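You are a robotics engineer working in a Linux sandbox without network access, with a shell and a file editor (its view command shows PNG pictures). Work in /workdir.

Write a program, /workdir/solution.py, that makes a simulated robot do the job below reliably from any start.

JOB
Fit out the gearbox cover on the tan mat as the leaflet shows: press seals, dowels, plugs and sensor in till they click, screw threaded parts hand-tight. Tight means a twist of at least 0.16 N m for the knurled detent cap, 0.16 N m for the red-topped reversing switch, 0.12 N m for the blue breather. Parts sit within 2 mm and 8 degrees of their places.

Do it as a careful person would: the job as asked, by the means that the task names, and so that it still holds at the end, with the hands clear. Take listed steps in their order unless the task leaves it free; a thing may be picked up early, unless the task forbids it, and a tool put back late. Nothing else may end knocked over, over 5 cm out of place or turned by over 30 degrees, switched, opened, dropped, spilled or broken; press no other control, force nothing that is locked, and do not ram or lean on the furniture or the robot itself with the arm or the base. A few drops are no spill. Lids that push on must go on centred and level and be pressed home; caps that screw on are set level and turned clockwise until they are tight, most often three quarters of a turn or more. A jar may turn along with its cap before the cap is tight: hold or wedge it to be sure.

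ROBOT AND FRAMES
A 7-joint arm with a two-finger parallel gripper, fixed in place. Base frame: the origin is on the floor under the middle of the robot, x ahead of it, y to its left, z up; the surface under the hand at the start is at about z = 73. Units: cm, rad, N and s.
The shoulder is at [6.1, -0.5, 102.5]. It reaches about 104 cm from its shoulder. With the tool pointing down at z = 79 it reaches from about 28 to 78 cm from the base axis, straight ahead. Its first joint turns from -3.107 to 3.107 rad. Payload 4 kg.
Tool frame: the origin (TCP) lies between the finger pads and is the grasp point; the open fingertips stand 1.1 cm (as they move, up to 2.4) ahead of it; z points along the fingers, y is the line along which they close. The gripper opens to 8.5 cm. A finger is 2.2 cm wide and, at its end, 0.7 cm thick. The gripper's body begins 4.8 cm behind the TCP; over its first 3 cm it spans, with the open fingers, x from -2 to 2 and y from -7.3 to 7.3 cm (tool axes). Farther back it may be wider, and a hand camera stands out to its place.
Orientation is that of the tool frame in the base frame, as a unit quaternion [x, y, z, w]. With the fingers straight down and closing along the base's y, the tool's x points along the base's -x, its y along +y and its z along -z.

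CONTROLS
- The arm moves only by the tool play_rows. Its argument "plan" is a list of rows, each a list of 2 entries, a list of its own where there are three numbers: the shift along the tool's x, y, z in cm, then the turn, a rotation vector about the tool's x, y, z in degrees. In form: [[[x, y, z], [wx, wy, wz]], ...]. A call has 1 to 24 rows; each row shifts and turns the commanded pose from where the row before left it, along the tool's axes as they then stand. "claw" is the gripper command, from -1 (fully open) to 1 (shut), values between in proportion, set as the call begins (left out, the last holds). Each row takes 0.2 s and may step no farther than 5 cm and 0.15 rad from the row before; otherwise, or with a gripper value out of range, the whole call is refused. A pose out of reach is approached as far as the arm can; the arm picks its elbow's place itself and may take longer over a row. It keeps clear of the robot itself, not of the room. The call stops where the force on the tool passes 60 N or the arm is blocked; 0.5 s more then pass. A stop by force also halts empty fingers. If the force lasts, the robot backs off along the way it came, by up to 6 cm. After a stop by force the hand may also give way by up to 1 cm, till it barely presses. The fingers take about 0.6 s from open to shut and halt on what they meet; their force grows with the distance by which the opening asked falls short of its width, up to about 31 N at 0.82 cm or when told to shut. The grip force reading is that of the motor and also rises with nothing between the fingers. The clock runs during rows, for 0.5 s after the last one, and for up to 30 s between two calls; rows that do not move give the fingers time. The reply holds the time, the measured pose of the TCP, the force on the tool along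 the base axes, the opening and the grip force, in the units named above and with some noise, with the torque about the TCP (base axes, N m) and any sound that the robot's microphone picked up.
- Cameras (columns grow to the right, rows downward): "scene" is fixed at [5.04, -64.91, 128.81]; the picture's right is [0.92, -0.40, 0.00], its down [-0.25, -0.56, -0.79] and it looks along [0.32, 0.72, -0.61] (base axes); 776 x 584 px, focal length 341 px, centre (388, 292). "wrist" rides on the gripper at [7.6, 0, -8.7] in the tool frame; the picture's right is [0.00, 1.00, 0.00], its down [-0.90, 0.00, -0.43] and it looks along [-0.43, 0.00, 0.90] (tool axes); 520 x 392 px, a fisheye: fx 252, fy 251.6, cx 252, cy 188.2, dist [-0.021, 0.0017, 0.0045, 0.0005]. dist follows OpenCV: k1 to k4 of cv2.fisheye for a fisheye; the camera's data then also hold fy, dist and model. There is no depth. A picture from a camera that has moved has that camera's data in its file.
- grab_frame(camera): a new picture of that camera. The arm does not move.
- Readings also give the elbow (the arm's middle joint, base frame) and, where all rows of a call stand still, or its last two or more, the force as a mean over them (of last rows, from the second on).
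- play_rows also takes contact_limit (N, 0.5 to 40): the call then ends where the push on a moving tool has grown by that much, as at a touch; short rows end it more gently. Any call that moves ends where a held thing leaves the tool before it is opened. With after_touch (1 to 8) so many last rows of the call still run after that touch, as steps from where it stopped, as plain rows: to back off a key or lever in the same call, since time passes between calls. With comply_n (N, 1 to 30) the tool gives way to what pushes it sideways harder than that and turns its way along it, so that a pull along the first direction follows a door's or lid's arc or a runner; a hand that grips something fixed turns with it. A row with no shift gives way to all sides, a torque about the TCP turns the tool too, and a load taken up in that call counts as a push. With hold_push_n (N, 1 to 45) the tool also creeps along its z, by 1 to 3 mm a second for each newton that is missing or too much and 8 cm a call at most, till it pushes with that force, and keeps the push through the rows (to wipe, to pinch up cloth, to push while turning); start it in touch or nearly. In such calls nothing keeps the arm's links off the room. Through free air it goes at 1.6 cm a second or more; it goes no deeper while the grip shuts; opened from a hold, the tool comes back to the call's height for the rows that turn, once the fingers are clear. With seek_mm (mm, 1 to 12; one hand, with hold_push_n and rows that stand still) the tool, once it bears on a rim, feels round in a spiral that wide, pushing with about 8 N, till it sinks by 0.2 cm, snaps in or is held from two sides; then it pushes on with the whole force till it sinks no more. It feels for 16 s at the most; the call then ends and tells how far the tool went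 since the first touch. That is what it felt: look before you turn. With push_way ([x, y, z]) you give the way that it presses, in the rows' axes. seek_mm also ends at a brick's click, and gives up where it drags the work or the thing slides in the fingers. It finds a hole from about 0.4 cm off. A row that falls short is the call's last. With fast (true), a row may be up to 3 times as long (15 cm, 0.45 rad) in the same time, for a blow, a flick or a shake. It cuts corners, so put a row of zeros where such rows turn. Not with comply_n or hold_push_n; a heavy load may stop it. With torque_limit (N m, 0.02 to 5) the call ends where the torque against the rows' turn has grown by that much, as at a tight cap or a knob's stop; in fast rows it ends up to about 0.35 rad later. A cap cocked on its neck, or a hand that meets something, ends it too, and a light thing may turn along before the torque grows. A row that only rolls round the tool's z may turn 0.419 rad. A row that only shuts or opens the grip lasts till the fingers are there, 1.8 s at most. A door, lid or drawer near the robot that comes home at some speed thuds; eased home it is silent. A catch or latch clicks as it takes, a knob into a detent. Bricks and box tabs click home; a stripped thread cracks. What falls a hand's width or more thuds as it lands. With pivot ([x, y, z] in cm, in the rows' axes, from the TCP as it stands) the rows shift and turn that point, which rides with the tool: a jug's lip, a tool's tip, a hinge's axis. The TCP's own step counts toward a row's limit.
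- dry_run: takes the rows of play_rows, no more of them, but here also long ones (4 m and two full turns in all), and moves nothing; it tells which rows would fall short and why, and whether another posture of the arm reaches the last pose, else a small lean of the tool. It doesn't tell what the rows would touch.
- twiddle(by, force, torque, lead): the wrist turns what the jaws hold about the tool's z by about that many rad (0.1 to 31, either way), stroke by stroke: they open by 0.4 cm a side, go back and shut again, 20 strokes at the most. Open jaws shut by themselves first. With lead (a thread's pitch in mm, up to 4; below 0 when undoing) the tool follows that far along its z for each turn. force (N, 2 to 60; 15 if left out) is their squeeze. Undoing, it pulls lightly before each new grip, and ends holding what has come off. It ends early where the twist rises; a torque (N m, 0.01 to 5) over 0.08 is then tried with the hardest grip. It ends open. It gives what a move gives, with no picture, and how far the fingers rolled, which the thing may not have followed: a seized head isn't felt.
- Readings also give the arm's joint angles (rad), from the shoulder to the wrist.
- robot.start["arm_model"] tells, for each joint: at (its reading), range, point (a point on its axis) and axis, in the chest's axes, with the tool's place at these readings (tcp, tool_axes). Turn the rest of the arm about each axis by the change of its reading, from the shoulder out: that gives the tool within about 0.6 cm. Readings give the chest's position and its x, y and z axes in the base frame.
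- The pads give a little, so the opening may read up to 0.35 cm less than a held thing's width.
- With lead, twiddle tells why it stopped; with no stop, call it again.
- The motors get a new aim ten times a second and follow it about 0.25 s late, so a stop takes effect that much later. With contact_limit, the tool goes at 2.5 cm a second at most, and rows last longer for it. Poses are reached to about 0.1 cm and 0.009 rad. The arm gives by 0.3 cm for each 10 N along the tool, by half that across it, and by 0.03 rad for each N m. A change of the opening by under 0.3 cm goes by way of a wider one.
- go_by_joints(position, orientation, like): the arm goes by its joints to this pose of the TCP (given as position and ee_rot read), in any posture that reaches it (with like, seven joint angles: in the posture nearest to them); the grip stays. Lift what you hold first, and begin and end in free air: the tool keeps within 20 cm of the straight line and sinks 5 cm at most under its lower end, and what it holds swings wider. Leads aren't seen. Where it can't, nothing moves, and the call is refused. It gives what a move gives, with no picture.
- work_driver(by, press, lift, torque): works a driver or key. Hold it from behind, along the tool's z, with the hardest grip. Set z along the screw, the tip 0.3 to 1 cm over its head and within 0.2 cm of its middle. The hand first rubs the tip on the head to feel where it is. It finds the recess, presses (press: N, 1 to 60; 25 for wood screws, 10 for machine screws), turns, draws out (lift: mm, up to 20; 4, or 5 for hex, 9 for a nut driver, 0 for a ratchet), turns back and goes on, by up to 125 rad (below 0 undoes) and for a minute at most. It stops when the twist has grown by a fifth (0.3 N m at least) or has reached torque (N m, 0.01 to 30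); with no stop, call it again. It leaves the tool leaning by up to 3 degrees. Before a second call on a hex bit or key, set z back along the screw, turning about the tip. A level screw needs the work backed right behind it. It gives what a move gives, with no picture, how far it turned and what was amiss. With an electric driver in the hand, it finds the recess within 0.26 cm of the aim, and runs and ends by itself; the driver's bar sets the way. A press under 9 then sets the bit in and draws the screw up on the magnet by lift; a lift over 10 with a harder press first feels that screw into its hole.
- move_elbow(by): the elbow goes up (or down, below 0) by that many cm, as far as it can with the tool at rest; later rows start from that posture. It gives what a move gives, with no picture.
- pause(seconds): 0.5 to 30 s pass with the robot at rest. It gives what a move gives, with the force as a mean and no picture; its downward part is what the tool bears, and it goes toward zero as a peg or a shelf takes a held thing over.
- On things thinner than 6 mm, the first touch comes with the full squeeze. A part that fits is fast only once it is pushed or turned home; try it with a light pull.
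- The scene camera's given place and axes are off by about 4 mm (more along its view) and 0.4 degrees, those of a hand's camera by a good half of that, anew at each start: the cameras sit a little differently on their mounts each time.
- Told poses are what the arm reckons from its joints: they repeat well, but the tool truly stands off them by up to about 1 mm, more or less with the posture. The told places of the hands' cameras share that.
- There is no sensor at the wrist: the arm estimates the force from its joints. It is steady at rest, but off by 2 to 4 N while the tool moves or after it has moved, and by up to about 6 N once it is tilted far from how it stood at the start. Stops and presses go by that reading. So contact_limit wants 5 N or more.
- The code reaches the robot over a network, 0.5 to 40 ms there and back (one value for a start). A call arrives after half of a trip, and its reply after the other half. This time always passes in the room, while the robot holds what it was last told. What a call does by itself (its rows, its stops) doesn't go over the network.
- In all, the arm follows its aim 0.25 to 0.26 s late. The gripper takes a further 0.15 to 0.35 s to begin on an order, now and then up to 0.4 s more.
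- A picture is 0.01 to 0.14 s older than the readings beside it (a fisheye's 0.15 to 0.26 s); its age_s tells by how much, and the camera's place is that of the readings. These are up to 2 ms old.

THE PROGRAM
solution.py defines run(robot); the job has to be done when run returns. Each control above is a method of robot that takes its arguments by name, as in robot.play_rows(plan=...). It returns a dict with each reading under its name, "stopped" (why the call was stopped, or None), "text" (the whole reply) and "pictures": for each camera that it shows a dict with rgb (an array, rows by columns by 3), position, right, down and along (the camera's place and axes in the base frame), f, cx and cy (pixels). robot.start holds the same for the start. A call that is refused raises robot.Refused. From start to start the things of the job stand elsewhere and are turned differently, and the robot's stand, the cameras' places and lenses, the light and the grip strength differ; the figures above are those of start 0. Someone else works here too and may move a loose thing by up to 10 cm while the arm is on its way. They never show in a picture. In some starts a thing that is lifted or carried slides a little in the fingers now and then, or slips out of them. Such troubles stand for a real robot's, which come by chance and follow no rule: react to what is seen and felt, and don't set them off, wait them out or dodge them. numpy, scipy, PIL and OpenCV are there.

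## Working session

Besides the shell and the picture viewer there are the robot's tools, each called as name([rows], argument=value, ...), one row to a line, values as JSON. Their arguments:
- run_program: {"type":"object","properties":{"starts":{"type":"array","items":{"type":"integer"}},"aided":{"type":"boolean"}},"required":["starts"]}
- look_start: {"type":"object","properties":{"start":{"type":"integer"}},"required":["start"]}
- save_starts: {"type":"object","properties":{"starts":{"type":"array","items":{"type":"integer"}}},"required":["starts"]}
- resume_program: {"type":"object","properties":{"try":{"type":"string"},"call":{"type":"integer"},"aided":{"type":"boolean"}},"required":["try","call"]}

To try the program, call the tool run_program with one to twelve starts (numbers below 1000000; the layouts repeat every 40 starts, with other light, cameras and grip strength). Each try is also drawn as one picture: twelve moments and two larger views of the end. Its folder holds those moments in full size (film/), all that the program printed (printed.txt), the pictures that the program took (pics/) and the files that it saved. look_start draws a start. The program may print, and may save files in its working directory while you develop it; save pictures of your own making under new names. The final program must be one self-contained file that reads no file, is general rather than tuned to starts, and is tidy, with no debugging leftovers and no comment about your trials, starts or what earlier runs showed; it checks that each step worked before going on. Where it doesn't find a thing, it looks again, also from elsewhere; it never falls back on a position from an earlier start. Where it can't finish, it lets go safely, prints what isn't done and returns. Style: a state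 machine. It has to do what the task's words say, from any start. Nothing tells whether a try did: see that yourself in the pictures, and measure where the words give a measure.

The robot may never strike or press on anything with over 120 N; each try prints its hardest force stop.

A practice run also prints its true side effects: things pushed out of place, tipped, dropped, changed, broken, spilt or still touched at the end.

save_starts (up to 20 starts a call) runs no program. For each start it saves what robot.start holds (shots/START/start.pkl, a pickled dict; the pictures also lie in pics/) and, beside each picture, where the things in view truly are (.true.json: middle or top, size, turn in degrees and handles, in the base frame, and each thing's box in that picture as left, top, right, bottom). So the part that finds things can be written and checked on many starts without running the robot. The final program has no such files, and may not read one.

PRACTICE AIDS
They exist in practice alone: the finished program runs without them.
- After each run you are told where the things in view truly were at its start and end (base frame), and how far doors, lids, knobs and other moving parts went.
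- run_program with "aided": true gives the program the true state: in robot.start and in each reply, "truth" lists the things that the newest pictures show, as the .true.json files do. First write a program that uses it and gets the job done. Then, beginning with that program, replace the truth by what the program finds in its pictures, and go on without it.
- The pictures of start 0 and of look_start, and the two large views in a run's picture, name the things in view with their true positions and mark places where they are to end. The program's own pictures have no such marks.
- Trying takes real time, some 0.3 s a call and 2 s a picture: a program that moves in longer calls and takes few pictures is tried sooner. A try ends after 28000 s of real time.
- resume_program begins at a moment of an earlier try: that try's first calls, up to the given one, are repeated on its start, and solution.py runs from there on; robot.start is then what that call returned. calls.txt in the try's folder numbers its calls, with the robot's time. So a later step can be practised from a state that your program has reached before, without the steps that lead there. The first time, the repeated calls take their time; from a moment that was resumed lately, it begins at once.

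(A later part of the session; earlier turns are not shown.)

```bash
cd /workdir && cat src/10_base.py src/20_world.py
```

```text
"""Fit out the gearbox cover in the order of its leaflet.

Units are cm, rad and N. The cover's frame has its origin midway between the dowel
bores, x towards the leaflet and y to the left; heights are those of the base frame.
"""
from collections import namedtuple

import cv2
import numpy as np
from scipy.optimize import least_squares
from scipy.spatial.transform import Rotation

TABLE = 73.0
UP = np.array([0.0, 0.0, 1.0])

Bore = namedtuple("Bore", "x y rim radius boss")
BORES = {
    "large": Bore(0.2, 8.8, 76.94, 2.41, 3.0),
    "small": Bore(3.4, 1.6, 76.94, 1.81, 2.4),
    "detent": Bore(5.0, -4.6, 78.54, 0.79, 1.5),
    "vent": Bore(1.2, -9.8, 78.23, 0.65, 1.2),
    "switch": Bore(-5.2, -11.2, 77.62, 0.85, 1.6),
    "sensor": Bore(-1.8, -3.6, 78.02, 0.85, 1.4),
    "dowel 1": Bore(-5.8, 12.7, 77.33, 0.73, 1.3),
    "dowel 2": Bore(5.8, -12.7, 77.33, 0.73, 1.3),
    "port 1": Bore(6.4, 6.2, 77.23, 1.07, 1.6),
    "port 2": Bore(-6.0, 7.0, 77.23, 1.07, 1.6),
    "port 3": Bore(-5.2, 1.8, 77.23, 1.07, 1.6),
}


# ---------------------------------------------------------------- geometry

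def wrap(angle):
    return (angle + np.pi) % (2 * np.pi) - np.pi


def turn_z(angle):
    c, s = np.cos(angle), np.sin(angle)
    return np.array([[c, -s, 0.0], [s, c, 0.0], [0.0, 0.0, 1.0]])


def flat(angle):
    return np.array([np.cos(angle), np.sin(angle), 0.0])


def at_height(point, z):
    return np.array([point[0], point[1], z], float)


def ring(count):
    angles = np.linspace(0, 2 * np.pi, count, endpoint=False)
    return np.stack([np.cos(angles), np.sin(angles), 0 * angles], 1)


def box_points(xs, ys, zs, step):
    """A grid of points that fills a box."""
    axes = [np.linspace(a, b, int(abs(b - a) / step) + 2) for a, b in (xs, ys, zs)]
    return np.stack(np.meshgrid(*axes), -1).reshape(-1, 3)


def level_grid(reach, step):
    values = np.arange(-reach, reach + step / 2, step)
    return np.stack(np.meshgrid(values, values, [0.0]), -1).reshape(-1, 3)


class Frame:
    """A level frame: a place on the floor plan and a turn about the vertical."""

    def __init__(self, x, y, angle):
        self.origin, self.angle, self.axes = np.array([x, y, 0.0]), angle, turn_z(angle)

    def to_base(self, points):
        return np.asarray(points, float) @ self.axes.T + self.origin

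    def to_local(self, points):
        return (np.asarray(points, float) - self.origin) @ self.axes


# ---------------------------------------------------------------- the arm

SHOULDER = np.array([6.1, -0.5, 102.5])
WRIST_TO_TCP = 30.95
ARM_SPAN = (24.0, 72.0)
MAX_SWIVEL = 2.6
FULL_OPENING = 8.5

# Heading is the direction in which the hand camera stands off the tool's axis;
# tilt swings the fingers towards that side, about the line along which they close.
Pose = namedtuple("Pose", "point heading tilt")


def tool_axes(heading, tilt):
    lean = Rotation.from_euler("y", tilt).as_matrix()
    return turn_z(heading) @ np.diag([1.0, -1.0, -1.0]) @ lean


def bearing_of(point):
    return np.arctan2(point[1] - SHOULDER[1], point[0] - SHOULDER[0])


def wrist_of(pose):
    return pose.point - WRIST_TO_TCP * tool_axes(pose.heading, pose.tilt)[:, 2]


def reachable(pose):
    wrist = wrist_of(pose)
    return (ARM_SPAN[0] < np.linalg.norm(wrist - SHOULDER) < ARM_SPAN[1]
            and abs(pose.heading - bearing_of(wrist)) < MAX_SWIVEL)


def within_reach(pose):
    """The pose, shifted level by as much as the arm's length asks."""
    x, y, z = wrist_of(pose) - SHOULDER
    limits = np.sqrt(np.maximum(np.square(np.add(ARM_SPAN, [0, 0.7])) - z * z, 1))
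    out = np.hypot(x, y)
    return shifted(pose, np.array([x, y, 0]) * (np.clip(out, *limits) / out - 1))


def fingertip(opening):
    """How far the fingertips stand ahead of the TCP."""
    return np.sqrt(32.5 - (opening / 2 - 0.63) ** 2) - 3.3


def between(a, b, share):
    return Pose(*(u + (v - u) * share for u, v in zip(a, b)))


def shifted(pose, shift):
    return pose._replace(point=pose.point + shift)


class Arm:
    """Moves the tool through poses and keeps the newest readings."""

    STILL = [[0.0, 0.0, 0.0], [0.0, 0.0, 0.0]]

    def __init__(self, robot):
        self.robot = robot
        self.sounds = []
        self.read(robot.start)

    def read(self, reply):
        self.reply = reply
        self.point = np.array(reply["position"], float)
        self.axes = Rotation.from_quat(reply["ee_rot"]).as_matrix()
        self.opening, self.squeeze = reply["grip_width"], reply["grip_force"]
        self.joints = reply["joint angles"]
        self.stopped = reply["stopped"]
        self.sounds += [line for line in reply["text"].split("\n") if line.startswith("heard")]
        heading = np.arctan2(self.axes[0, 1], -self.axes[1, 1])
        expected = bearing_of(self.point) + self.joints[6]
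        heading = expected + wrap(heading - expected)
        tilt = np.arctan2(self.axes[:, 2] @ flat(heading), -self.axes[2, 2])
        self.pose = Pose(self.point, heading, tilt)

    def heard(self, *words):
        return any(word in sound for sound in self.sounds for word in words)

    def play(self, rows, opening=None, **options):
        if opening is not None:
            options["claw"] = float(np.clip(1 - 2 * opening / FULL_OPENING, -1, 1))
        for first in range(0, len(rows), 24):
            self.read(self.robot.play_rows(plan=rows[first:first + 24], **options))
            if self.stopped:
                return False
        return True

    def wait(self, rows=1, **options):
        return self.play([self.STILL] * rows, **options)

    def go(self, *poses, step=4.5, rest=0, **options):
        """Along straight lines through the poses; False if the call was stopped."""
        poses = (self.pose,) + poses
        lengths = [max(np.linalg.norm(b.point - a.point) / step,
                       np.hypot(b.heading - a.heading, b.tilt - a.tilt) / 0.125) + 1e-6
                   for a, b in zip(poses, poses[1:])]
        way = np.r_[0, np.cumsum(lengths)]
        table = np.array([np.r_[pose.point, pose.heading, pose.tilt] for pose in poses])
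        rows, point, axes = [], self.point, self.axes
        for at in np.linspace(0, way[-1], int(way[-1]) + 2)[1:]:
            via = np.array([np.interp(at, way, column) for column in table.T])
            spin = Rotation.from_matrix(axes.T @ tool_axes(*via[3:])).as_rotvec()
            spin *= min(1.0, 0.148 / (np.linalg.norm(spin) + 1e-9))
            rows.append([(axes.T @ (via[:3] - point)).tolist(), np.degrees(spin).tolist()])
            point, axes = via[:3], axes @ Rotation.from_rotvec(spin).as_matrix()
        return self.play(rows + [self.STILL] * rest, **options)

    def back_off(self, distance, step, **options):
        """Straight back along the fingers, whichever way the hand leans."""
        count = int(np.ceil(distance / step))
        return self.play([[[0.0, 0.0, -distance / count], [0.0, 0.0, 0.0]]] * count, **options)

    def settle(self, pose, within=0.05):
        """Works off what friction leaves of a move."""
        for _ in range(3):
            if np.linalg.norm((self.point - pose.point)[:2]) < within:
                break
            self.go(pose)

    def unfold(self, point):
        """To a point in free air, with the elbow up and the wrist joint in mid-range."""
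        heading = bearing_of(point)
        try:
            self.read(self.robot.go_by_joints(
                position=[float(v) for v in point],
                orientation=Rotation.from_matrix(tool_axes(heading, 0)).as_quat().tolist(),
                like=[float(heading), 0.3, 0.0, 1.5, 0.0, 1.3, 0.0]))
        except self.robot.Refused:
            self.go(Pose(point, heading, 0.0))


# ---------------------------------------------------------------- the hand camera

def finger_boxes(opening):
    """The gripper's moving parts as (x, y, z) ranges in the tool frame."""
    half, tip = opening / 2, fingertip(opening)
    for side in (-1, 1):
        for wide, inner, outer, low, high in ((1.1, 0.0, 0.7, 0.0, 3.8),
                                              (1.1, 0.7, 1.35, 0.65, 2.0),
                                              (1.2, 0.7, 1.9, 2.0, 3.2),
                                              (1.35, 0.7, 2.5, 3.2, 4.4),
                                              (1.95, 0.1, 1.4, 3.85, 5.3)):
            yield (-wide, wide), (side * (half + inner), side * (half + outer)), (tip - high, tip - low)


class View:
    """One picture of the hand camera. The mount is its shift and turn from the told place."""

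    def __init__(self, picture, arm, mount):
        self.picture = picture
        self.rgb = np.asarray(picture["rgb"], np.float32)
        self.grey = np.log(cv2.GaussianBlur(self.rgb.mean(2), (0, 0), 0.6) + 12)
        self.pose, self.tool, self.opening = arm.pose, (arm.point, arm.axes), arm.opening
        self.remount(mount)
        self.free = self.unblocked()

    def remount(self, mount):
        told = np.stack([self.picture[key] for key in ("right", "down", "along")], 1)
        self.eye = self.picture["position"] + told @ mount[:3]
        self.axes = told @ Rotation.from_rotvec(mount[3:]).as_matrix()

    def lens(self, angle):
        k, square = self.picture["dist"], angle * angle
        return 1 + square * (k[0] + square * (k[1] + square * (k[2] + square * k[3])))

    def project(self, points):
        p, pic = (points - self.eye) @ self.axes, self.picture
        off = np.hypot(p[..., 0], p[..., 1]) + 1e-9
        angle = np.minimum(np.arctan2(off, p[..., 2]), 1.5)
        scale = angle * self.lens(angle) / off
        return np.stack([pic["cx"] + pic["f"] * scale * p[..., 0],
                         pic["cy"] + pic["fy"] * scale * p[..., 1]], -1)

    def rays(self, pixels):
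        pic = self.picture
        x, y = (pixels[..., 0] - pic["cx"]) / pic["f"], (pixels[..., 1] - pic["cy"]) / pic["fy"]
        angle = bent = np.hypot(x, y) + 1e-9
        for _ in range(3):
            angle = bent / self.lens(angle)
        scale = np.sin(angle) / bent
        return np.stack([x * scale, y * scale, np.cos(angle)], -1) @ self.axes.T

    def on_level(self, pixels, z):
        rays = self.rays(pixels)
        return self.eye + rays * ((z - self.eye[2]) / np.minimum(rays[..., 2], -1e-3))[..., None]

    def unblocked(self):
        """The pixels that show neither the gripper nor the lens's dark rim."""
        rows, columns = self.grey.shape
        free = np.zeros((rows, columns), np.uint8)
        cv2.circle(free, (int(self.picture["cx"]), int(self.picture["cy"])), 258, 1, -1)
        free[[0, -1]] = free[:, [0, -1]] = 0
        point, axes = self.tool
        knuckle = fingertip(self.opening) - 4.3
        links = [((-2.0, 2.0), (y, y + 2.5), (-9.0, knuckle)) for y in (-7.5, -5.0, 2.5, 5.0)]
        links.append(((-2.0, 2.0), (-2.5, 2.5), (-9.0, -4.6)))
        for box in links + list(finger_boxes(self.opening)):
            pixels = self.project(point + box_points(*box, 2.0) @ axes.T)
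            cv2.fillConvexPoly(free, cv2.convexHull(pixels.round().astype(np.int32)), 0)
        return cv2.erode(free, np.ones((5, 5), np.uint8)).astype(np.float32)

    def sees(self, pixels):
        return sample(self.free, pixels) > 0.99


def sample(image, pixels, method=cv2.INTER_LINEAR):
    """Interpolated values of an image at an array of pixel places."""
    shape, count = pixels.shape[:-1], pixels[..., 0].size
    grid = np.zeros((count // 1024 + 1, 1024, 2), np.float32)
    grid.reshape(-1, 2)[:count] = pixels.reshape(-1, 2)
    values = cv2.remap(image, grid, None, method)
    return values.reshape(-1, *image.shape[2:])[:count].reshape(shape + image.shape[2:])


# ---------------------------------------------------------------- finding the cover

def bore_centre(cover, name):
    bore = BORES[name]
    return cover.to_base([bore.x, bore.y, bore.rim])


def search_cover(view):
    """Matches the pattern of dark bores; gives the best frame and its score."""
    cell, half = 0.25, 220
    corner = view.on_level(np.array([view.picture["cx"], view.picture["cy"] - 30]), 77.4)[:2] - half * cell
    x, y = np.meshgrid(*(corner[:, None] + cell * np.arange(2 * half)))
    maps = {}
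    for name, bore in BORES.items():
        pixels = view.project(np.stack([x, y, 0 * x + bore.rim], -1))
        grey, seen = sample(view.grey, pixels), view.sees(pixels)
        sides = []
        for way in ring(8):
            grid = np.zeros((41, 41), np.float32)
            for radius, sign in ((bore.radius + 0.25, 1), (bore.radius - 0.4, -1)):
                column, row = (20 + way[:2] * radius / cell).round().astype(int)
                grid[row, column] += sign
            sides.append(cv2.filter2D(grey, -1, grid))
        contrast = np.sort(sides, 0)[:3].mean(0)
        maps[name] = np.clip(contrast / (0.15 if bore.radius > 1.5 else 0.35), 0, 1) * seen
    maps = {name: cv2.dilate(m.astype(np.float32), np.ones((3, 3))) + 0.2 * m.astype(np.float32)
            for name, m in maps.items()}
    best = (-1.0, None)
    for angle in np.radians(np.arange(-180, 180, 1.5)):
        total = np.zeros((2 * half - 120,) * 2, np.float32)
        for name, bore in BORES.items():
            column, row = (60 + turn_z(angle)[:2, :2] @ [bore.x, bore.y] / cell).round().astype(int)
            total += maps[name][row:row + len(total), column:column + len(total)]
        _, score, _, place = cv2.minMaxLoc(total)
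        if score > best[0]:
            best = (score, Frame(*(corner + (np.array(place) + 60) * cell), angle))
    return best[1], best[0] / (1.2 * len(BORES))


def rim_shift(view, cover):
    """The level shift of the cover at which its rims stand out best in one picture."""
    shifts, total = level_grid(1.8, 0.15), 0
    for name, bore in BORES.items():
        outer, inner = (view.project(bore_centre(cover, name) + shifts[:, None] + radius * ring(16))
                        for radius in (bore.radius + 0.15, bore.radius - 0.15))
        contrast = np.tanh((sample(view.grey, outer) - sample(view.grey, inner)) / 0.4)
        total = total + (contrast * view.sees(outer) * view.sees(inner)).sum(1)
    return shifts[total.argmax()]


def rim_pixels(view, centre, radius, reach):
    """Where a bore's dark inside meets its bright rim, within reach of the expected circle."""
    ways, radii = ring(32), radius + np.linspace(-reach, reach, 25)
    pixels = view.project(centre + ways[:, None] * radii[:, None])
    slope = np.gradient(np.exp(sample(view.grey, pixels)), axis=1)
    peak = slope.max(1, keepdims=True)
    weight = np.clip(slope - 0.6 * peak, 0, None) + 1e-9
    good = (view.sees(pixels).all(1) & (peak[:, 0] > 0.35 * np.median(peak))
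            & (peak[:, 0] > 0) & (abs(slope.argmax(1) - 12) < 12))
    found = (weight * radii).sum(1) / weight.sum(1)
    return view.project(centre + ways * found[:, None])[good]


def rim_misfit(view, pixels, centre, radius):
    """Distances in pixels of rim points from a circle; blur may widen all of them alike."""
< truncated lines 361-396 >
...in facing), default=0.0)


# ---------------------------------------------------------------- the parts

# A part is a stack of convex prisms on its own z axis, with its foot at the origin.
# The marks are discs on a prism's upper and lower face, as (radius, look).
Prism = namedtuple("Prism", "outline low high wall face above below", defaults=[(), ()])
CIRCLE = ring(20)[:, :2]


class Kind:
    """A kind of part.

    Width is what the jaws close on, hold the fingertips' height above the foot, flats the
    angle between the ways in which the jaws can close, rests the slopes of its axis when it lies.
    It counts as upside down where its edges fit better that way by more than the turnover factor.
    """

    def __init__(self, name, stack, width=0.0, hold=0.0, flats=0.0, rests=(0.0,), turnover=None):
        self.name, self.stack, self.length = name, stack, stack[-1].high
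        self.width, self.hold, self.flats, self.rests, self.turnover = width, hold, flats, rests, turnover
        self.waist = next(prism for prism in stack if prism.high > hold)
        self.head = max((self.waist.low + self.waist.high) / 2, min(1.45, self.length - 0.6))
        self.reversible = len(stack) == 1 and stack[0].above == stack[0].below
        self.looks = {look for prism in stack for look in (prism.wall, prism.face, *dict(prism.above).values())}


def drum(radius, *rest):
    return Prism(radius * CIRCLE, *rest)


def block(xs, ys, low, high, wall, face):
    corners = [(xs[0], ys[0]), (xs[1], ys[0]), (xs[1], ys[1]), (xs[0], ys[1])]
    return Prism(np.array(corners), low, high, wall, face)


def bearing(name, radius, height, hole):
    marks = (radius - 0.28, "cage"), (hole + 0.28, "steel"), (hole, "hole")
    return Kind(name, [drum(radius, 0, height, "mirror", "steel", marks, marks)], 2 * radius, 0.75)


def seal(name, radius, height, hole, look):
    above, below = [(hole, "hole")], [(radius - 0.4, look), (hole, "hole")]
    return Kind(name, [drum(radius, 0, height, look, look, above, below)], 2 * radius, 0.4, turnover=1.17)


EAR = np.vstack([1.2 * ring(20)[:11] @ turn_z(np.pi / 2).T,
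                 0.7 * ring(12)[:7] @ turn_z(-np.pi / 2).T + [2.1, 0, 0]])[:, :2]
LARGE_BEARING = bearing("large ball bearing", 2.35, 1.5, 1.2)
SMALL_BEARING = bearing("small ball bearing", 1.75, 1.4, 0.8)
LARGE_SEAL = seal("large oil seal", 2.85, 1.2, 1.15, "brown")
SMALL_SEAL = seal("small oil seal", 2.25, 1.1, 0.85, "black")
PLUNGER = Kind("detent plunger",
               [drum(0.73, 0, 1.1, "mirror", "steel"), drum(0.41, 1.1, 3.8, "stem", "steel")],
               0.82, 2.55, rests=(-0.12,))
SPRING = Kind("green detent spring",
              [drum(0.7, 0, 2.6, "green", "green", [(0.45, "hole")], [(0.45, "hole")])], 1.42, 1.55)
CAP = Kind("knurled detent cap",
           [drum(1.53, 0, 2.7, "knurl", "brass", [], [(1.15, "brass")])], 3.08, 1.2, turnover=1.45)
BREATHER = Kind("blue breather",
                [drum(0.55, 0, 1.1, "stem", "steel"), drum(0.85, 1.1, 1.95, "stem", "steel"),
                 drum(1.25, 1.95, 3.15, "blue", "blue"), drum(0.8, 3.15, 3.4, "blue", "blue")],
                2.48, 2.0, rests=(0.0, 0.35))
SWITCH = Kind("red-topped reversing switch",
              [drum(0.8, 0, 0.9, "stem", "steel"),
               Prism(1.56 * ring(6)[:, :2], 0.9, 2.2, "mirror", "steel"),
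               drum(0.9, 2.2, 3.3, "red", "red")],
              2.68, 1.15, flats=np.pi / 3, rests=(0.0, -0.33))
SENSOR = Kind("black speed sensor",
              [drum(0.8, 0, 1.7, "black", "black"), Prism(EAR, 1.7, 2.1, "black", "black"),
               block((-0.75, 0.75), (-0.9, 0.9), 2.1, 3.6, "black", "black"),
               block((-0.5, 0.5), (-0.7, 0.7), 3.6, 4.4, "grey", "grey")],
              1.65, 2.4, flats=np.pi / 2, rests=(-0.14,))
DOWEL = Kind("hollow dowel", [drum(0.7, 0, 2.2, "black", "black")], 1.4, 1.3)
PLUG = Kind("yellow port plug",
            [drum(1.0, 0, 0.85, "yellow", "yellow"), drum(1.5, 0.85, 1.7, "yellow", "yellow", [(1.22, "cup")])],
            2.96, 0.92, rests=(0.0, 0.6), turnover=0.85)


class Part:
    """A part where it was seen: the middle of its foot, and its axes as columns."""

    def __init__(self, kind, foot, axes=np.eye(3), score=0.0, shown=0.0):
        self.kind, self.foot, self.axes = kind, np.array(foot, float), axes
        self.score, self.shown = score, shown
        self.middle = self.foot + axes[:, 2] * kind.length / 2
        self.corners = np.vstack([self.place(p.outline, z) for p in kind.stack for z in (p.low, p.high)])
        self.floor = self.corners[:, 2].min()
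        self.on_mat = abs(self.floor - TABLE) < 1e-3
        self.standing = self.on_mat and axes[2, 2] > 0.999
        (x, y), radius = cv2.minEnclosingCircle(self.corners[:, :2].astype(np.float32))
        self.post = x, y, radius, self.corners[:, 2].max()

    def place(self, outline, z):
        return self.foot + np.c_[outline, np.full(len(outline), z)] @ self.axes.T

    def moved(self, shift, score=0.0, shown=0.0):
        return Part(self.kind, self.foot + shift, self.axes, score, shown)

    def flipped(self):
        return Part(self.kind, 2 * self.middle - self.foot, self.axes * [1, -1, -1], self.score, self.shown)

    def girth(self, way):
        """How wide it is along a direction where the jaws take it."""
        return np.ptp(self.place(self.kind.waist.outline, 0.0) @ way)

    def turned(self, angle, pivot):
        return Part(self.kind, pivot + turn_z(angle) @ (self.foot - pivot), turn_z(angle) @ self.axes)


# ---------------------------------------------------------------- the station

# Fixed things in the cover's frame, as x range, y range and top.
PLATE = ((-9.2, 9.2), (-15.2, 15.2), 73.7)
CASTING = ((-8.0, 8.0), (-14.2, 14.2), 76.2)
RACK = ((-8.0, 9.5), (-22.4, -18.8), 74.5)
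SURROUNDINGS = (((-40.0, 40.0), (-120.0, -39.0), 84.0), ((33.0, 60.0), (-120.0, 120.0), 200.0),
                ((-22.0, 32.0), (41.0, 120.0), 76.5), ((8.0, 32.0), (48.0, 120.0), 100.0))
MAT = ((-21.5, 31.5), (-36.0, 35.9))
BENCH = ((-22.4, 32.4), (-36.9, 38.1))
LEAFLET_HALF, LEAFLET_DEPTH, LEAFLET_TOP, LEAFLET_LEAN = 21.0, 19.3, 99.5, np.radians(30)


def inside(points, xs, ys, margin=0.0):
    return ((points[..., 0] > xs[0] + margin) & (points[..., 0] < xs[1] - margin)
            & (points[..., 1] > ys[0] + margin) & (points[..., 1] < ys[1] - margin))


class Solid:
    """A box that stands on the table, its front leaning back by an angle."""

    def __init__(self, frame, xs, ys, top, lean=0.0):
        normals = np.array([[-np.cos(lean), 0, np.sin(lean)], [1, 0, 0], [0, -1, 0], [0, 1, 0], [0, 0, 1]])
        corners = np.array([[xs[0], ys[0], TABLE], [xs[1], ys[1], top]])[[0, 1, 0, 1, 1]]
        self.normals = normals @ frame.axes.T
        self.offsets = (self.normals * frame.to_base(corners)).sum(1)

    def gap(self, points, stretch=1.0):
        """Signed distance, in which height above the top counts by the stretch."""
        off = points @ self.normals.T - self.offsets
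        off[..., -1] *= stretch
        return np.linalg.norm(np.maximum(off, 0), axis=-1) + np.minimum(off.max(-1), 0)

    def hides(self, eye, points, margin=0.0):
        """Whether it stands between the eye and the points."""
        enter, leave = 0.0, 1.0
        for normal, offset in zip(self.normals, self.offsets + margin):
            along = (points - eye) @ normal + 1e-9
            share = (offset - eye @ normal) / along
            enter = np.maximum(enter, np.where(along < 0, share, 0))
            leave = np.minimum(leave, np.where(along > 0, share, 1))
        return enter < leave


def post_gap(points, x, y, radius, top, stretch):
    """Signed distance from an upright cylinder."""
    side, above = np.hypot(points[..., 0] - x, points[..., 1] - y) - radius, (points[..., 2] - top) * stretch
    return np.hypot(np.maximum(side, 0), np.maximum(above, 0)) + np.minimum(np.maximum(side, above), 0)


def hand_points(opening):
    """The hand as balls in the tool frame: their middles and radii."""
    fingers = np.vstack([box_points(*box, 1.1) for box in finger_boxes(opening)])
    swing = 0.58 - np.arcsin((opening / 2 - 0.57) / 5.75)
    joints = np.array([[opening / 2 + 2.55, fingertip(opening) - 5.1],
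                       [3.06 + 3.17 * np.cos(swing), -8.35 + 3.17 * np.sin(swing)], [3.06, -8.35]])
    links = np.vstack([np.linspace(joints[0], joints[1], 6), np.linspace(joints[1], joints[2], 4)])
    balls = [(x, side * y, z, 0.7) for x in (-0.75, 0.75) for side in (-1, 1) for y, z in links]
    balls += [(x, y, z, 1.3) for x in (-0.8, 0.8) for y in (-2.4, -0.8, 0.8, 2.4) for z in (-5.9, -7.5)]
    balls += [(0, 0, z, 4.6) for z in (-12, -15, -19, -24, -29, -33)]
    balls += [(x, y, -9.6, 2.2) for x in (4.5, 7.8) for y in (-0.8, 0.8)]
    balls += [(5.6, y, -17.5, 2.4) for y in (-3, 0, 3)]
    balls = np.vstack([np.c_[fingers, np.zeros(len(fingers))], balls])
    return balls[:, :3], balls[:, 3]


def in_base(poses, points):
    """Points of the tool frame at each of the poses."""
    return np.array([pose.point + points @ tool_axes(pose.heading, pose.tilt).T for pose in poses])


def densely(poses):
    """The path through the poses in short steps that the arm can reach."""
    path = []
    for a, b in zip(poses, poses[1:]):
        turn = np.hypot(b.heading - a.heading, b.tilt - a.tilt)
        count = int(np.ceil(max(np.linalg.norm(b.point - a.point) / 2.0, turn / 0.06) - 1e-6))
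        path += [within_reach(between(a, b, (i + 1) / count)) for i in range(count)]
    return path


class Station:
    """What is known of the room: the cover, the leaflet, and loose and fitted parts."""

    def __init__(self, cover):
        self.cover = cover
        self.fixtures = [Solid(cover, *box) for box in (PLATE, CASTING, RACK)]
        self.surroundings = [Solid(cover, *box) for box in SURROUNDINGS]
        self.bosses = [Part(Kind(name, [drum(bore.boss, 0, bore.rim - CASTING[2], "steel", "steel")]),
                            at_height(bore_centre(cover, name), CASTING[2])) for name, bore in BORES.items()]
        self.loose = []
        self.fitted = []
        self.shunned = []
        self.place_leaflet(10.5, 0.0, 0.0, LEAFLET_HALF + 11)

    def place_leaflet(self, x, y, angle, half=LEAFLET_HALF):
        self.leaflet_place = x, y, angle, half
        frame = Frame(*self.cover.to_base([x, y, 0])[:2], self.cover.angle + angle)
        self.leaflet = Solid(frame, (0, LEAFLET_DEPTH), (-half, half), LEAFLET_TOP, LEAFLET_LEAN)

    def can_hold(self, part):
        """Whether a part could be where it seems to be."""
        return (inside(self.cover.to_local(part.middle), *BENCH) and self.leaflet.gap(part.middle) > 0
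                and self.fixtures[1].gap(part.middle) > 0
                and all(np.linalg.norm(other.middle - part.middle) > 1.3 for other in self.loose + self.fitted))

    def at_bore(self, name):
        """A bore's boss and the parts that are in it."""
        centre = bore_centre(self.cover, name)
        return [part for part in self.bosses + self.fitted if np.linalg.norm((part.foot - centre)[:2]) < 0.5]

    def gap(self, points, skip=(), stretch=1.0):
        """Distance of points from all that stands on the table."""
        gaps = [solid.gap(points, stretch) for solid in self.fixtures + self.surroundings + [self.leaflet]]
        posts = [part.post for part in self.bosses + self.loose + self.fitted if part not in skip]
        low = points[..., 2].min()
        return np.min(gaps + [post_gap(points, *post, stretch) for post in posts if post[3] > low - 4], 0)

    def room(self, poses, opening, skip=(), stretch=4.0):
        """For each pose, the hand's distance from the nearest thing.

        Heights are known better than places, so that under the fingers counts by the stretch.
        """
        middles, radii = hand_points(opening)
        points, sharp = in_base(poses, middles), radii == 0
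        gaps = self.gap(points, skip, np.where(sharp, stretch, 1))
        return (np.minimum(gaps, (points[..., 2] - TABLE) * np.where(sharp, 6, 1)) - radii).min(1)

    def viewpoint(self, target, distance, swivel=0.0):
        """A free pose from which the camera looks down at a point as steeply as it can."""
        eye, sight = np.array([7.6, 0, -8.7]), np.array([-0.21, 0, 0.978])
        options = []
        for farther in (0, 5, 10, 16):
            for off in np.radians(np.arange(-90, 91, 15)):
                for tilt in np.radians(np.arange(0, 49, 6)):
                    heading = bearing_of(target) + swivel + off
                    point = target - tool_axes(heading, tilt) @ (eye + (distance + farther) * sight)
                    pose = Pose(point, heading, tilt)
                    if reachable(pose):
                        options.append((abs(tilt - 0.2) + 0.3 * abs(off) + 0.05 * farther, pose))
        options.sort(key=lambda option: option[0])
        return next((pose for _, pose in options if self.room([pose], FULL_OPENING)[0] > 2.5), None)

    def route(self, start, goal, opening, load=None):
        """A path to the goal over the things in between, as low as is safe.

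        The load is the held part's corners in the tool frame.
        """
        def room(poses):
            gaps = self.room(poses, opening, stretch=1.0)
            return gaps if load is None else np.minimum(gaps, self.gap(in_base(poses, load)).min(1))

        ends = room([start, goal]) - 0.1
        front = [self.cover.to_base([min(x, -2.0), y, 0])
                 for x, y, _ in (self.cover.to_local(pose.point) for pose in (start, goal))]
        detours = [[], front[:1], front[1:], front]
        lowest = min(start.point[2], goal.point[2])
        if np.linalg.norm((goal.point - start.point)[:2]) > 8:
            hanging = hand_points(opening)[0] if load is None else load
            drop = max(pose.point[2] - in_base([pose], hanging)[..., 2].min() for pose in (start, goal))
            lowest = max(lowest, TABLE + (5 if load is None else 3) + drop)
        best = (-np.inf, [])
        for lift, detour in ((lift, d) for lift in np.arange(0, 30, 1.5) for d in detours[:1 + 3 * (lift > 7)]):
            height = lowest + lift
            stops = [start.point] + detour + [goal.point]
            way = np.r_[0, np.cumsum([np.linalg.norm((b - a)[:2]) + 1e-3 for a, b in zip(stops, stops[1:])])]
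            poses = [between(start, goal, share) for share in way / way[-1]]
            poses = [pose._replace(point=at_height(stop, max(height, pose.point[2]))) for pose, stop in zip(poses, stops)]
            path = densely([start] + poses + [goal]) or [goal]
            need = [end + 0.25 * np.linalg.norm([via.point - pose.point for via in path], axis=1)
                    for end, pose in zip(ends, (start, goal))]
            spare = (room(path) - np.minimum(np.minimum(*need), 1.0)).min()
            if spare >= 0:
                return path
            best = max(best, (spare, path), key=lambda option: option[0])
        return best[1]
```

```bash
cd /workdir && sed -n 355,400p src/10_base.py && cat src/40_plan.py
```

```text
    found = (weight * radii).sum(1) / weight.sum(1)
    return view.project(centre + ways * found[:, None])[good]


def rim_misfit(view, pixels, centre, radius):
    """Distances in pixels of rim points from a circle; blur may widen all of them alike."""
    off = np.linalg.norm(view.on_level(pixels, centre[2]) - centre, axis=1) - radius
    return (off - 0.8 * off.mean()) * view.picture["f"] / np.linalg.norm(centre - view.eye)


def fit_cover(views, cover, mount):
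    """Refines the cover's frame and the camera's mount together.

    Also gives how far the picture that agrees least would have the cover shifted.
    """
    values = np.r_[cover.origin[:2], cover.angle, mount]
    spread = np.r_[[0.3] * 3, [0.004] * 3]

    def apply(values):
        for view in views:
            view.remount(values[3:])
        return Frame(*values[:3])

    def misfit(values):
        frame = apply(values)
        parts = [rim_misfit(view, pixels, bore_centre(frame, name), BORES[name].radius)
                 for view, name, pixels in rims]
        return np.concatenate(parts + [values[3:] / spread])

    for reach in (0.45, 0.4, 0.3, 0.2):
        frame = apply(values)
        shifts = [rim_shift(view, frame) if reach > 0.35 else 0 for view in views]
        rims = [(view, name, rim_pixels(view, bore_centre(frame, name) + shift, bore.radius, reach))
                for view, shift in zip(views, shifts) for name, bore in BORES.items()]
        rims = [rim for rim in rims if len(rim[2]) >= 26]
        if len(rims) < 5:
            return cover, mount, np.inf
        values = least_squares(misfit, values, loss="soft_l1", f_scale=0.3,
                               x_scale=np.r_[0.1, 0.1, 0.01, spread], max_nfev=15).x
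    frame = apply(values)
    facing = [view for view in views if np.linalg.norm((view.eye - frame.origin)[:2]) < 12]
    return frame, values[3:], max((np.linalg.norm(rim_shift(view, frame)) for view in facing), default=0.0)


# ---------------------------------------------------------------- grips and placings

# Heights of the part's foot: where it meets its bore, where it stops when it is set in, and
# where it ends. The twist is asked of a threaded part, well above what counts as tight.
Step = namedtuple("Step", "kind bore entry set seat finish twist", defaults=[0.0])
STEPS = (
    Step(LARGE_BEARING, "large", 76.94, 76.2, 76.2, "slip"),
    Step(SMALL_BEARING, "small", 76.94, 76.2, 76.2, "slip"),
    Step(LARGE_SEAL, "large", 77.7, 77.15, 76.94, "click"),
    Step(SMALL_SEAL, "small", 77.6, 77.1, 76.94, "click"),
    Step(PLUNGER, "detent", 78.54, 76.2, 76.2, "slip"),
    Step(SPRING, "detent", 80.0, 77.25, 77.25, "slip"),
    Step(CAP, "detent", 80.0, 78.3, 77.8, "screw", 0.22),
    Step(BREATHER, "vent", 78.23, 77.6, 77.1, "screw", 0.17),
    Step(SWITCH, "switch", 77.62, 77.2, 76.7, "screw", 0.22),
    Step(SENSOR, "sensor", 78.02, 76.7, 76.41, "click"),
    Step(DOWEL, "dowel 1", 77.33, 76.5, 76.2, "click"),
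    Step(DOWEL, "dowel 2", 77.33, 76.5, 76.2, "click"),
    Step(PLUG, "port 1", 77.23, 76.7, 76.4, "click"),
    Step(PLUG, "port 2", 77.23, 76.7, 76.4, "click"),
    Step(PLUG, "port 3", 77.23, 76.7, 76.4, "click"),
)
SOFT = (LARGE_SEAL, SMALL_SEAL)
STAND_OFF = 6.0
SWIVELS = np.radians(np.arange(-135, 136, 15))
SKEWS = np.radians([0, -10, 10, -20, 20])
UPRIGHT_TILTS = np.radians(np.r_[-12:18:3, 18:71:4])
LEANING_TILTS = np.radians(np.arange(-40, 61, 5))
TILT_RANGE = np.radians([-42, 68])
TIPPING_TILT = np.radians(80)

# The width is what the jaws close on; the part is given as it will be once they have.
# With a final grip it can go straight into its bore.
Grip = namedtuple("Grip", "cost pose opening width part final", defaults=[False])


def azimuth(way):
    return np.arctan2(way[1], way[0])


def backed(pose, distance):
    return shifted(pose, -distance * tool_axes(pose.heading, pose.tilt)[:, 2])


def headings_at(point, angle=None, spacing=2 * np.pi):
    """Headings that the wrist can take at a point: all, or those at a spacing from an angle."""
    bearing = bearing_of(point)
    if angle is None:
        return bearing + SWIVELS
    return bearing + wrap(angle - bearing + np.arange(0, 6.2, spacing))


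def cramp(room):
    """What it costs to work with so little room."""
    return 12 * np.maximum(0.8 - room, 0) ** 2 + 0.15 * np.maximum(2.0 - room, 0)


def strain(pose):
    """What it costs to swivel the hand, and to tilt it out of the arm's plane."""
    swivel = pose.heading - bearing_of(pose.point)
    return 0.2 * abs(swivel) + 0.8 * abs(pose.tilt * np.sin(swivel))


def tips_at(point, width, heading, tilt, floor):
    """The pose with the fingertips round a point; leaning, their lower corner stays off the floor."""
    inset = 0.5 * np.clip(tilt / 0.35, -1, 1)
    dip = (1.1 - abs(inset)) * abs(np.sin(tilt))
    point = at_height(point, max(point[2] + dip / 2, floor + 0.17 + dip))
    return Pose(point - tool_axes(heading, tilt) @ [-inset, 0, fingertip(width)], heading, tilt)


def lowest_point(pose, opening):
    """How low the hand reaches, with a margin."""
    middles, radii = hand_points(opening)
    return (in_base([pose], middles)[0, :, 2] - radii - np.where(radii, 0.5, 0.17)).min()


class Held:
    """A part in the tool's frame."""

    def __init__(self, part, pose, width):
        axes = tool_axes(pose.heading, pose.tilt)
        self.kind, self.part = part.kind, Part(part.kind, (part.foot - pose.point) @ axes, axes.T @ part.axes)
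        axis = part.axes[:, 2]
        self.crosswise = abs(self.part.axes[1, 2]) < 0.3
        self.tilt, self.width = pose.tilt, width
        self.slope = np.arctan2(axis[2], axis @ flat(pose.heading))

    def centre(self):
        """The closing jaws have brought its axis between them."""
        self.part = self.part.moved([0, -self.part.middle[1], 0])

    def tilt_for(self, slope):
        """The tool's tilt that gives the part's axis this slope."""
        return self.tilt + wrap(slope - self.slope)

    def at(self, pose):
        axes = tool_axes(pose.heading, pose.tilt)
        return Part(self.kind, pose.point + axes @ self.part.foot, axes @ self.part.axes)

    def pose_for(self, foot, heading, tilt):
        return Pose(foot - tool_axes(heading, tilt) @ self.part.foot, heading, tilt)

    def resting_tilt(self):
        """The tilt for setting it down as near to standing as the hand can, and a rank for what is left to do."""
        if not self.crosswise:
            return self.tilt, 2.5
        ends = (np.pi / 2, -np.pi / 2) if self.kind.reversible else (np.pi / 2,)
        tilts = [(self.tilt_for(end), np.clip(self.tilt_for(end), *TILT_RANGE)) for end in ends]
        wanted, tilt = min(tilts, key=lambda pair: 10 * abs(pair[0] - pair[1]) + abs(pair[0]))
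        tilt = TIPPING_TILT if wanted > TIPPING_TILT + 0.3 else tilt
        return tilt, 0 if wanted == tilt else 0.5 + abs(wanted - tilt)


def least_tilt(point):
    """The tilt that the tool needs to have its fingertips at a point."""
    poses = (tips_at(point, 1.0, bearing_of(point), tilt, TABLE) for tilt in np.radians(np.arange(0, 60)))
    return next((pose.tilt for pose in poses if reachable(pose)), np.pi / 3)


def needed_tilt(station, step):
    """The tilt that the tool needs to bring a part over its bore."""
    return least_tilt(at_height(bore_centre(station.cover, step.bore), step.entry + 0.6 + step.kind.hold))


def placing(station, held, step):
    """The best pose that sets the held part into its bore, or None if it needs a new grip."""
    tilt = held.tilt_for(np.pi / 2)
    if not held.crosswise or abs(tilt) > needed_tilt(station, step) + (0.04 if step.finish == "screw" else 0.15):
        return None
    foot = at_height(bore_centre(station.cover, step.bore), step.set)
    headings = headings_at(foot)
    if held.kind is SENSOR:
        ear = azimuth(held.at(Pose(foot, 0.0, tilt)).axes[:, 0])
        headings = headings_at(foot, station.cover.angle + np.pi - ear)
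    poses = [held.pose_for(foot, heading, tilt) for heading in headings]
    poses = [pose for pose in poses if reachable(pose) and reachable(shifted(pose, (step.entry - step.set) * UP))]
    if not poses:
        return None
    room = station.room(poses, held.width + 0.7, station.at_bore(step.bore))
    costs = cramp(room) + [strain(pose) for pose in poses]
    return poses[costs.argmin()] if room[costs.argmin()] > 0.1 else None


def holds(part):
    """The ways to take a part, as (point for the fingertips, width, heading, skew, risk).

    Jaws that are skew to the part's flats or length turn it as they close.
    """
    kind, axis = part.kind, part.axes[:, 2]
    head, turn = part.foot + axis * kind.head, azimuth(part.axes[:, 0])
    if axis[2] > 0.97:
        heights = [kind.hold] if part.standing else [kind.hold, max(kind.hold, kind.length - 0.5)]
        ways = [(part.foot + height * axis, kind.width, turn, kind.flats, risk) for risk, height in enumerate(heights)]
    elif axis[2] < -0.97:
        ways = [(head - 0.4 * UP, kind.width, turn, kind.flats, 0)]
    else:
        width = part.girth(flat(azimuth(axis) + np.pi / 2))
        ways = [(head - depth * UP, width, azimuth(axis), np.pi, risk) for depth, risk in ((1.0, 0), (0.4, 3))]
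    if abs(axis[2]) < 0.5:
        ways += [(part.middle + share * kind.width * UP, kind.length, azimuth(axis) + np.pi / 2, np.pi, risk)
                 for share, risk in ((-0.3, 0), (0.1, 2))]
    for point, width, angle, spacing, risk in ways:
        for skew in SKEWS if spacing else [0.0]:
            for heading in headings_at(point, angle + skew, spacing) if spacing else headings_at(point):
                yield point, width, heading, skew, risk


def shunning(station, pose):
    """What a pose costs for being like those that have failed."""
    return 3 * sum(np.linalg.norm(pose.point - other.point) < 2 and abs(pose.heading - other.heading) < 0.3
                   and abs(pose.tilt - other.tilt) < 0.3 for other in station.shunned)


def best_grip(station, part, step):
    """The grip that has room and brings the part nearest to its bore, or None."""
    options = []
    tilts = np.r_[needed_tilt(station, step), UPRIGHT_TILTS] if part.standing else LEANING_TILTS
    for point, width, heading, skew, risk in holds(part):
        taken = part.turned(skew, point)
        for pose in (tips_at(point, width, heading, tilt, part.floor) for tilt in tilts):
            if reachable(pose) and reachable(backed(pose, STAND_OFF)):
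                tilt, rank = Held(taken, pose, width).resting_tilt()
                cost = (2.5 * rank + abs(pose.tilt) + abs(tilt) + 0.5 * (tilt < -0.5) + 3 * abs(skew) + risk
                        + strain(pose) + shunning(station, pose))
                grip = Grip(cost, pose, width + 2.2 * abs(skew), width, taken, part.standing)
                options.append(grip)
                options += [grip._replace(cost=cost + 1.5, pose=shifted(pose, aside * flat(heading)), final=False)
                            for aside in (-0.75, 0.75)]
    best = None
    for grip in sorted(options, key=lambda grip: grip.cost):
        if best and grip.cost > best.cost:
            break
        if station.room([grip.pose], grip.width, [part])[0] <= 0:
            continue
        way = [backed(grip.pose, distance) for distance in (0, 2, 4, STAND_OFF)] + [shifted(grip.pose, 2 * UP)]
        shut = station.room(way, grip.width, [part]).min()
        final = grip.final and shut > 0 and bool(placing(station, Held(grip.part, grip.pose, grip.width), step))
        for play, risk in ((1.5, 0.0), (0.7, 0.4)):
            room = min(shut, station.room(way, grip.opening + play, [part]).min())
            cost = grip.cost + (not final) + risk + cramp(room)
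            if room > 0 and not (best and cost > best.cost):
                best = grip._replace(cost=cost, opening=grip.opening + play, final=final)
    return best


def resting_place(station, held, near):
    """The pose that sets the held part down on a free spot of the mat within easy reach."""
    tilt, rank = held.resting_tilt()
    spots = station.cover.to_base(box_points((MAT[0][0] + 4, 9), (MAT[1][0] + 4, MAT[1][1] - 3), (TABLE, TABLE), 1.5)[::2])
    free = np.min([station.gap(spots + height * UP) for height in (0.5, 4)], 0)
    out = np.linalg.norm((spots - SHOULDER)[:, :2], axis=1)
    costs = (0.02 * np.linalg.norm(spots - near, axis=1) + 0.25 * np.maximum(6.5 + min(2 * rank, 2) - free, 0)
             + 0.2 * np.maximum(out - (52 if rank else 66), 0) + 0.2 * np.maximum((44 if rank else 36) - out, 0))
    best = (np.inf, None)
    for cost, spot in sorted(zip(costs, spots), key=lambda option: option[0])[:150]:
        if cost > best[0]:
            break
        poses = []
        for heading in headings_at(spot)[::2]:
            part = held.at(Pose(np.zeros(3), heading, tilt))
            poses.append(Pose(spot - at_height(part.middle, part.floor), heading, tilt))
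        poses = [shifted(pose, max(TABLE - lowest_point(pose, held.width), 0) * UP) for pose in poses]
        for pose in (pose for pose in poses if reachable(pose) and reachable(backed(pose, STAND_OFF))):
            room = station.room([pose, backed(pose, 3)], held.width + 1.2).min()
            total = cost + cramp(room) + strain(pose)
            best = min(best, (total, pose), key=lambda option: option[0])
    return best[1]


def best_sweep(station, part):
    """Where the shut fingers come down beside a part and the shift that pushes it into the open, or None."""
    outline, options = part.corners + 0.3 * UP, []
    tight = min(station.gap(outline, [part], 10).min(), 0.2) - 0.3
    for way in ring(16):
        for length in (3, 6, 10):
            gaps = station.gap(outline + np.arange(1, length + 0.5)[:, None, None] * way, [part], 10).min(1)
            end = part.middle + way * length
            if gaps.min() > tight and inside(station.cover.to_local(end), *MAT, 3):
                nearer = np.linalg.norm(part.middle - SHOULDER) - np.linalg.norm(end - SHOULDER)
                options.append((min(gaps[-1], 5) + 0.2 * nearer - 0.15 * length, way, length))
    for _, way, length in sorted(options, key=lambda option: -option[0]):
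        behind = ((part.middle - part.corners) @ way).max() + 1.5
        start = at_height(part.middle - behind * way, max(part.floor, part.middle[2] - 0.8))
        poses = [tips_at(start, 0.0, heading, tilt, start[2]) for heading in headings_at(start)
                 for tilt in np.radians([0, 15, 30, 45, 60])]
        paths = [[shifted(pose, 2.5 * UP)] + [shifted(pose, way * at) for at in np.linspace(0, length + 0.6, 5)]
                 for pose in poses if not shunning(station, pose)]
        paths = [path for path in paths if all(map(reachable, path))]
        if paths:
            room = np.min([station.room(poses, 0.0, [part]) for poses in zip(*paths)], 0)
            best = np.argmin(cramp(room) + [0.5 * path[1].tilt + strain(path[1]) for path in paths])
            if room[best] > 0:
                return paths[best][1], way * (length + 0.6)
    return None


def working_pose(station, point, opening, bore):
    """The steepest pose with room that has the fingertips at a point over a bore."""
    tilt = least_tilt(point)
    poses = [Pose(point - tool_axes(heading, tilt)[:, 2] * fingertip(opening), heading, tilt)
             for heading in headings_at(point)]
    poses = [pose for pose in poses if reachable(pose)] or [poses[len(poses) // 2]]
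    room = station.room(poses, opening, station.at_bore(bore))
    return poses[np.argmin(cramp(room) + [strain(pose) for pose in poses])]
```

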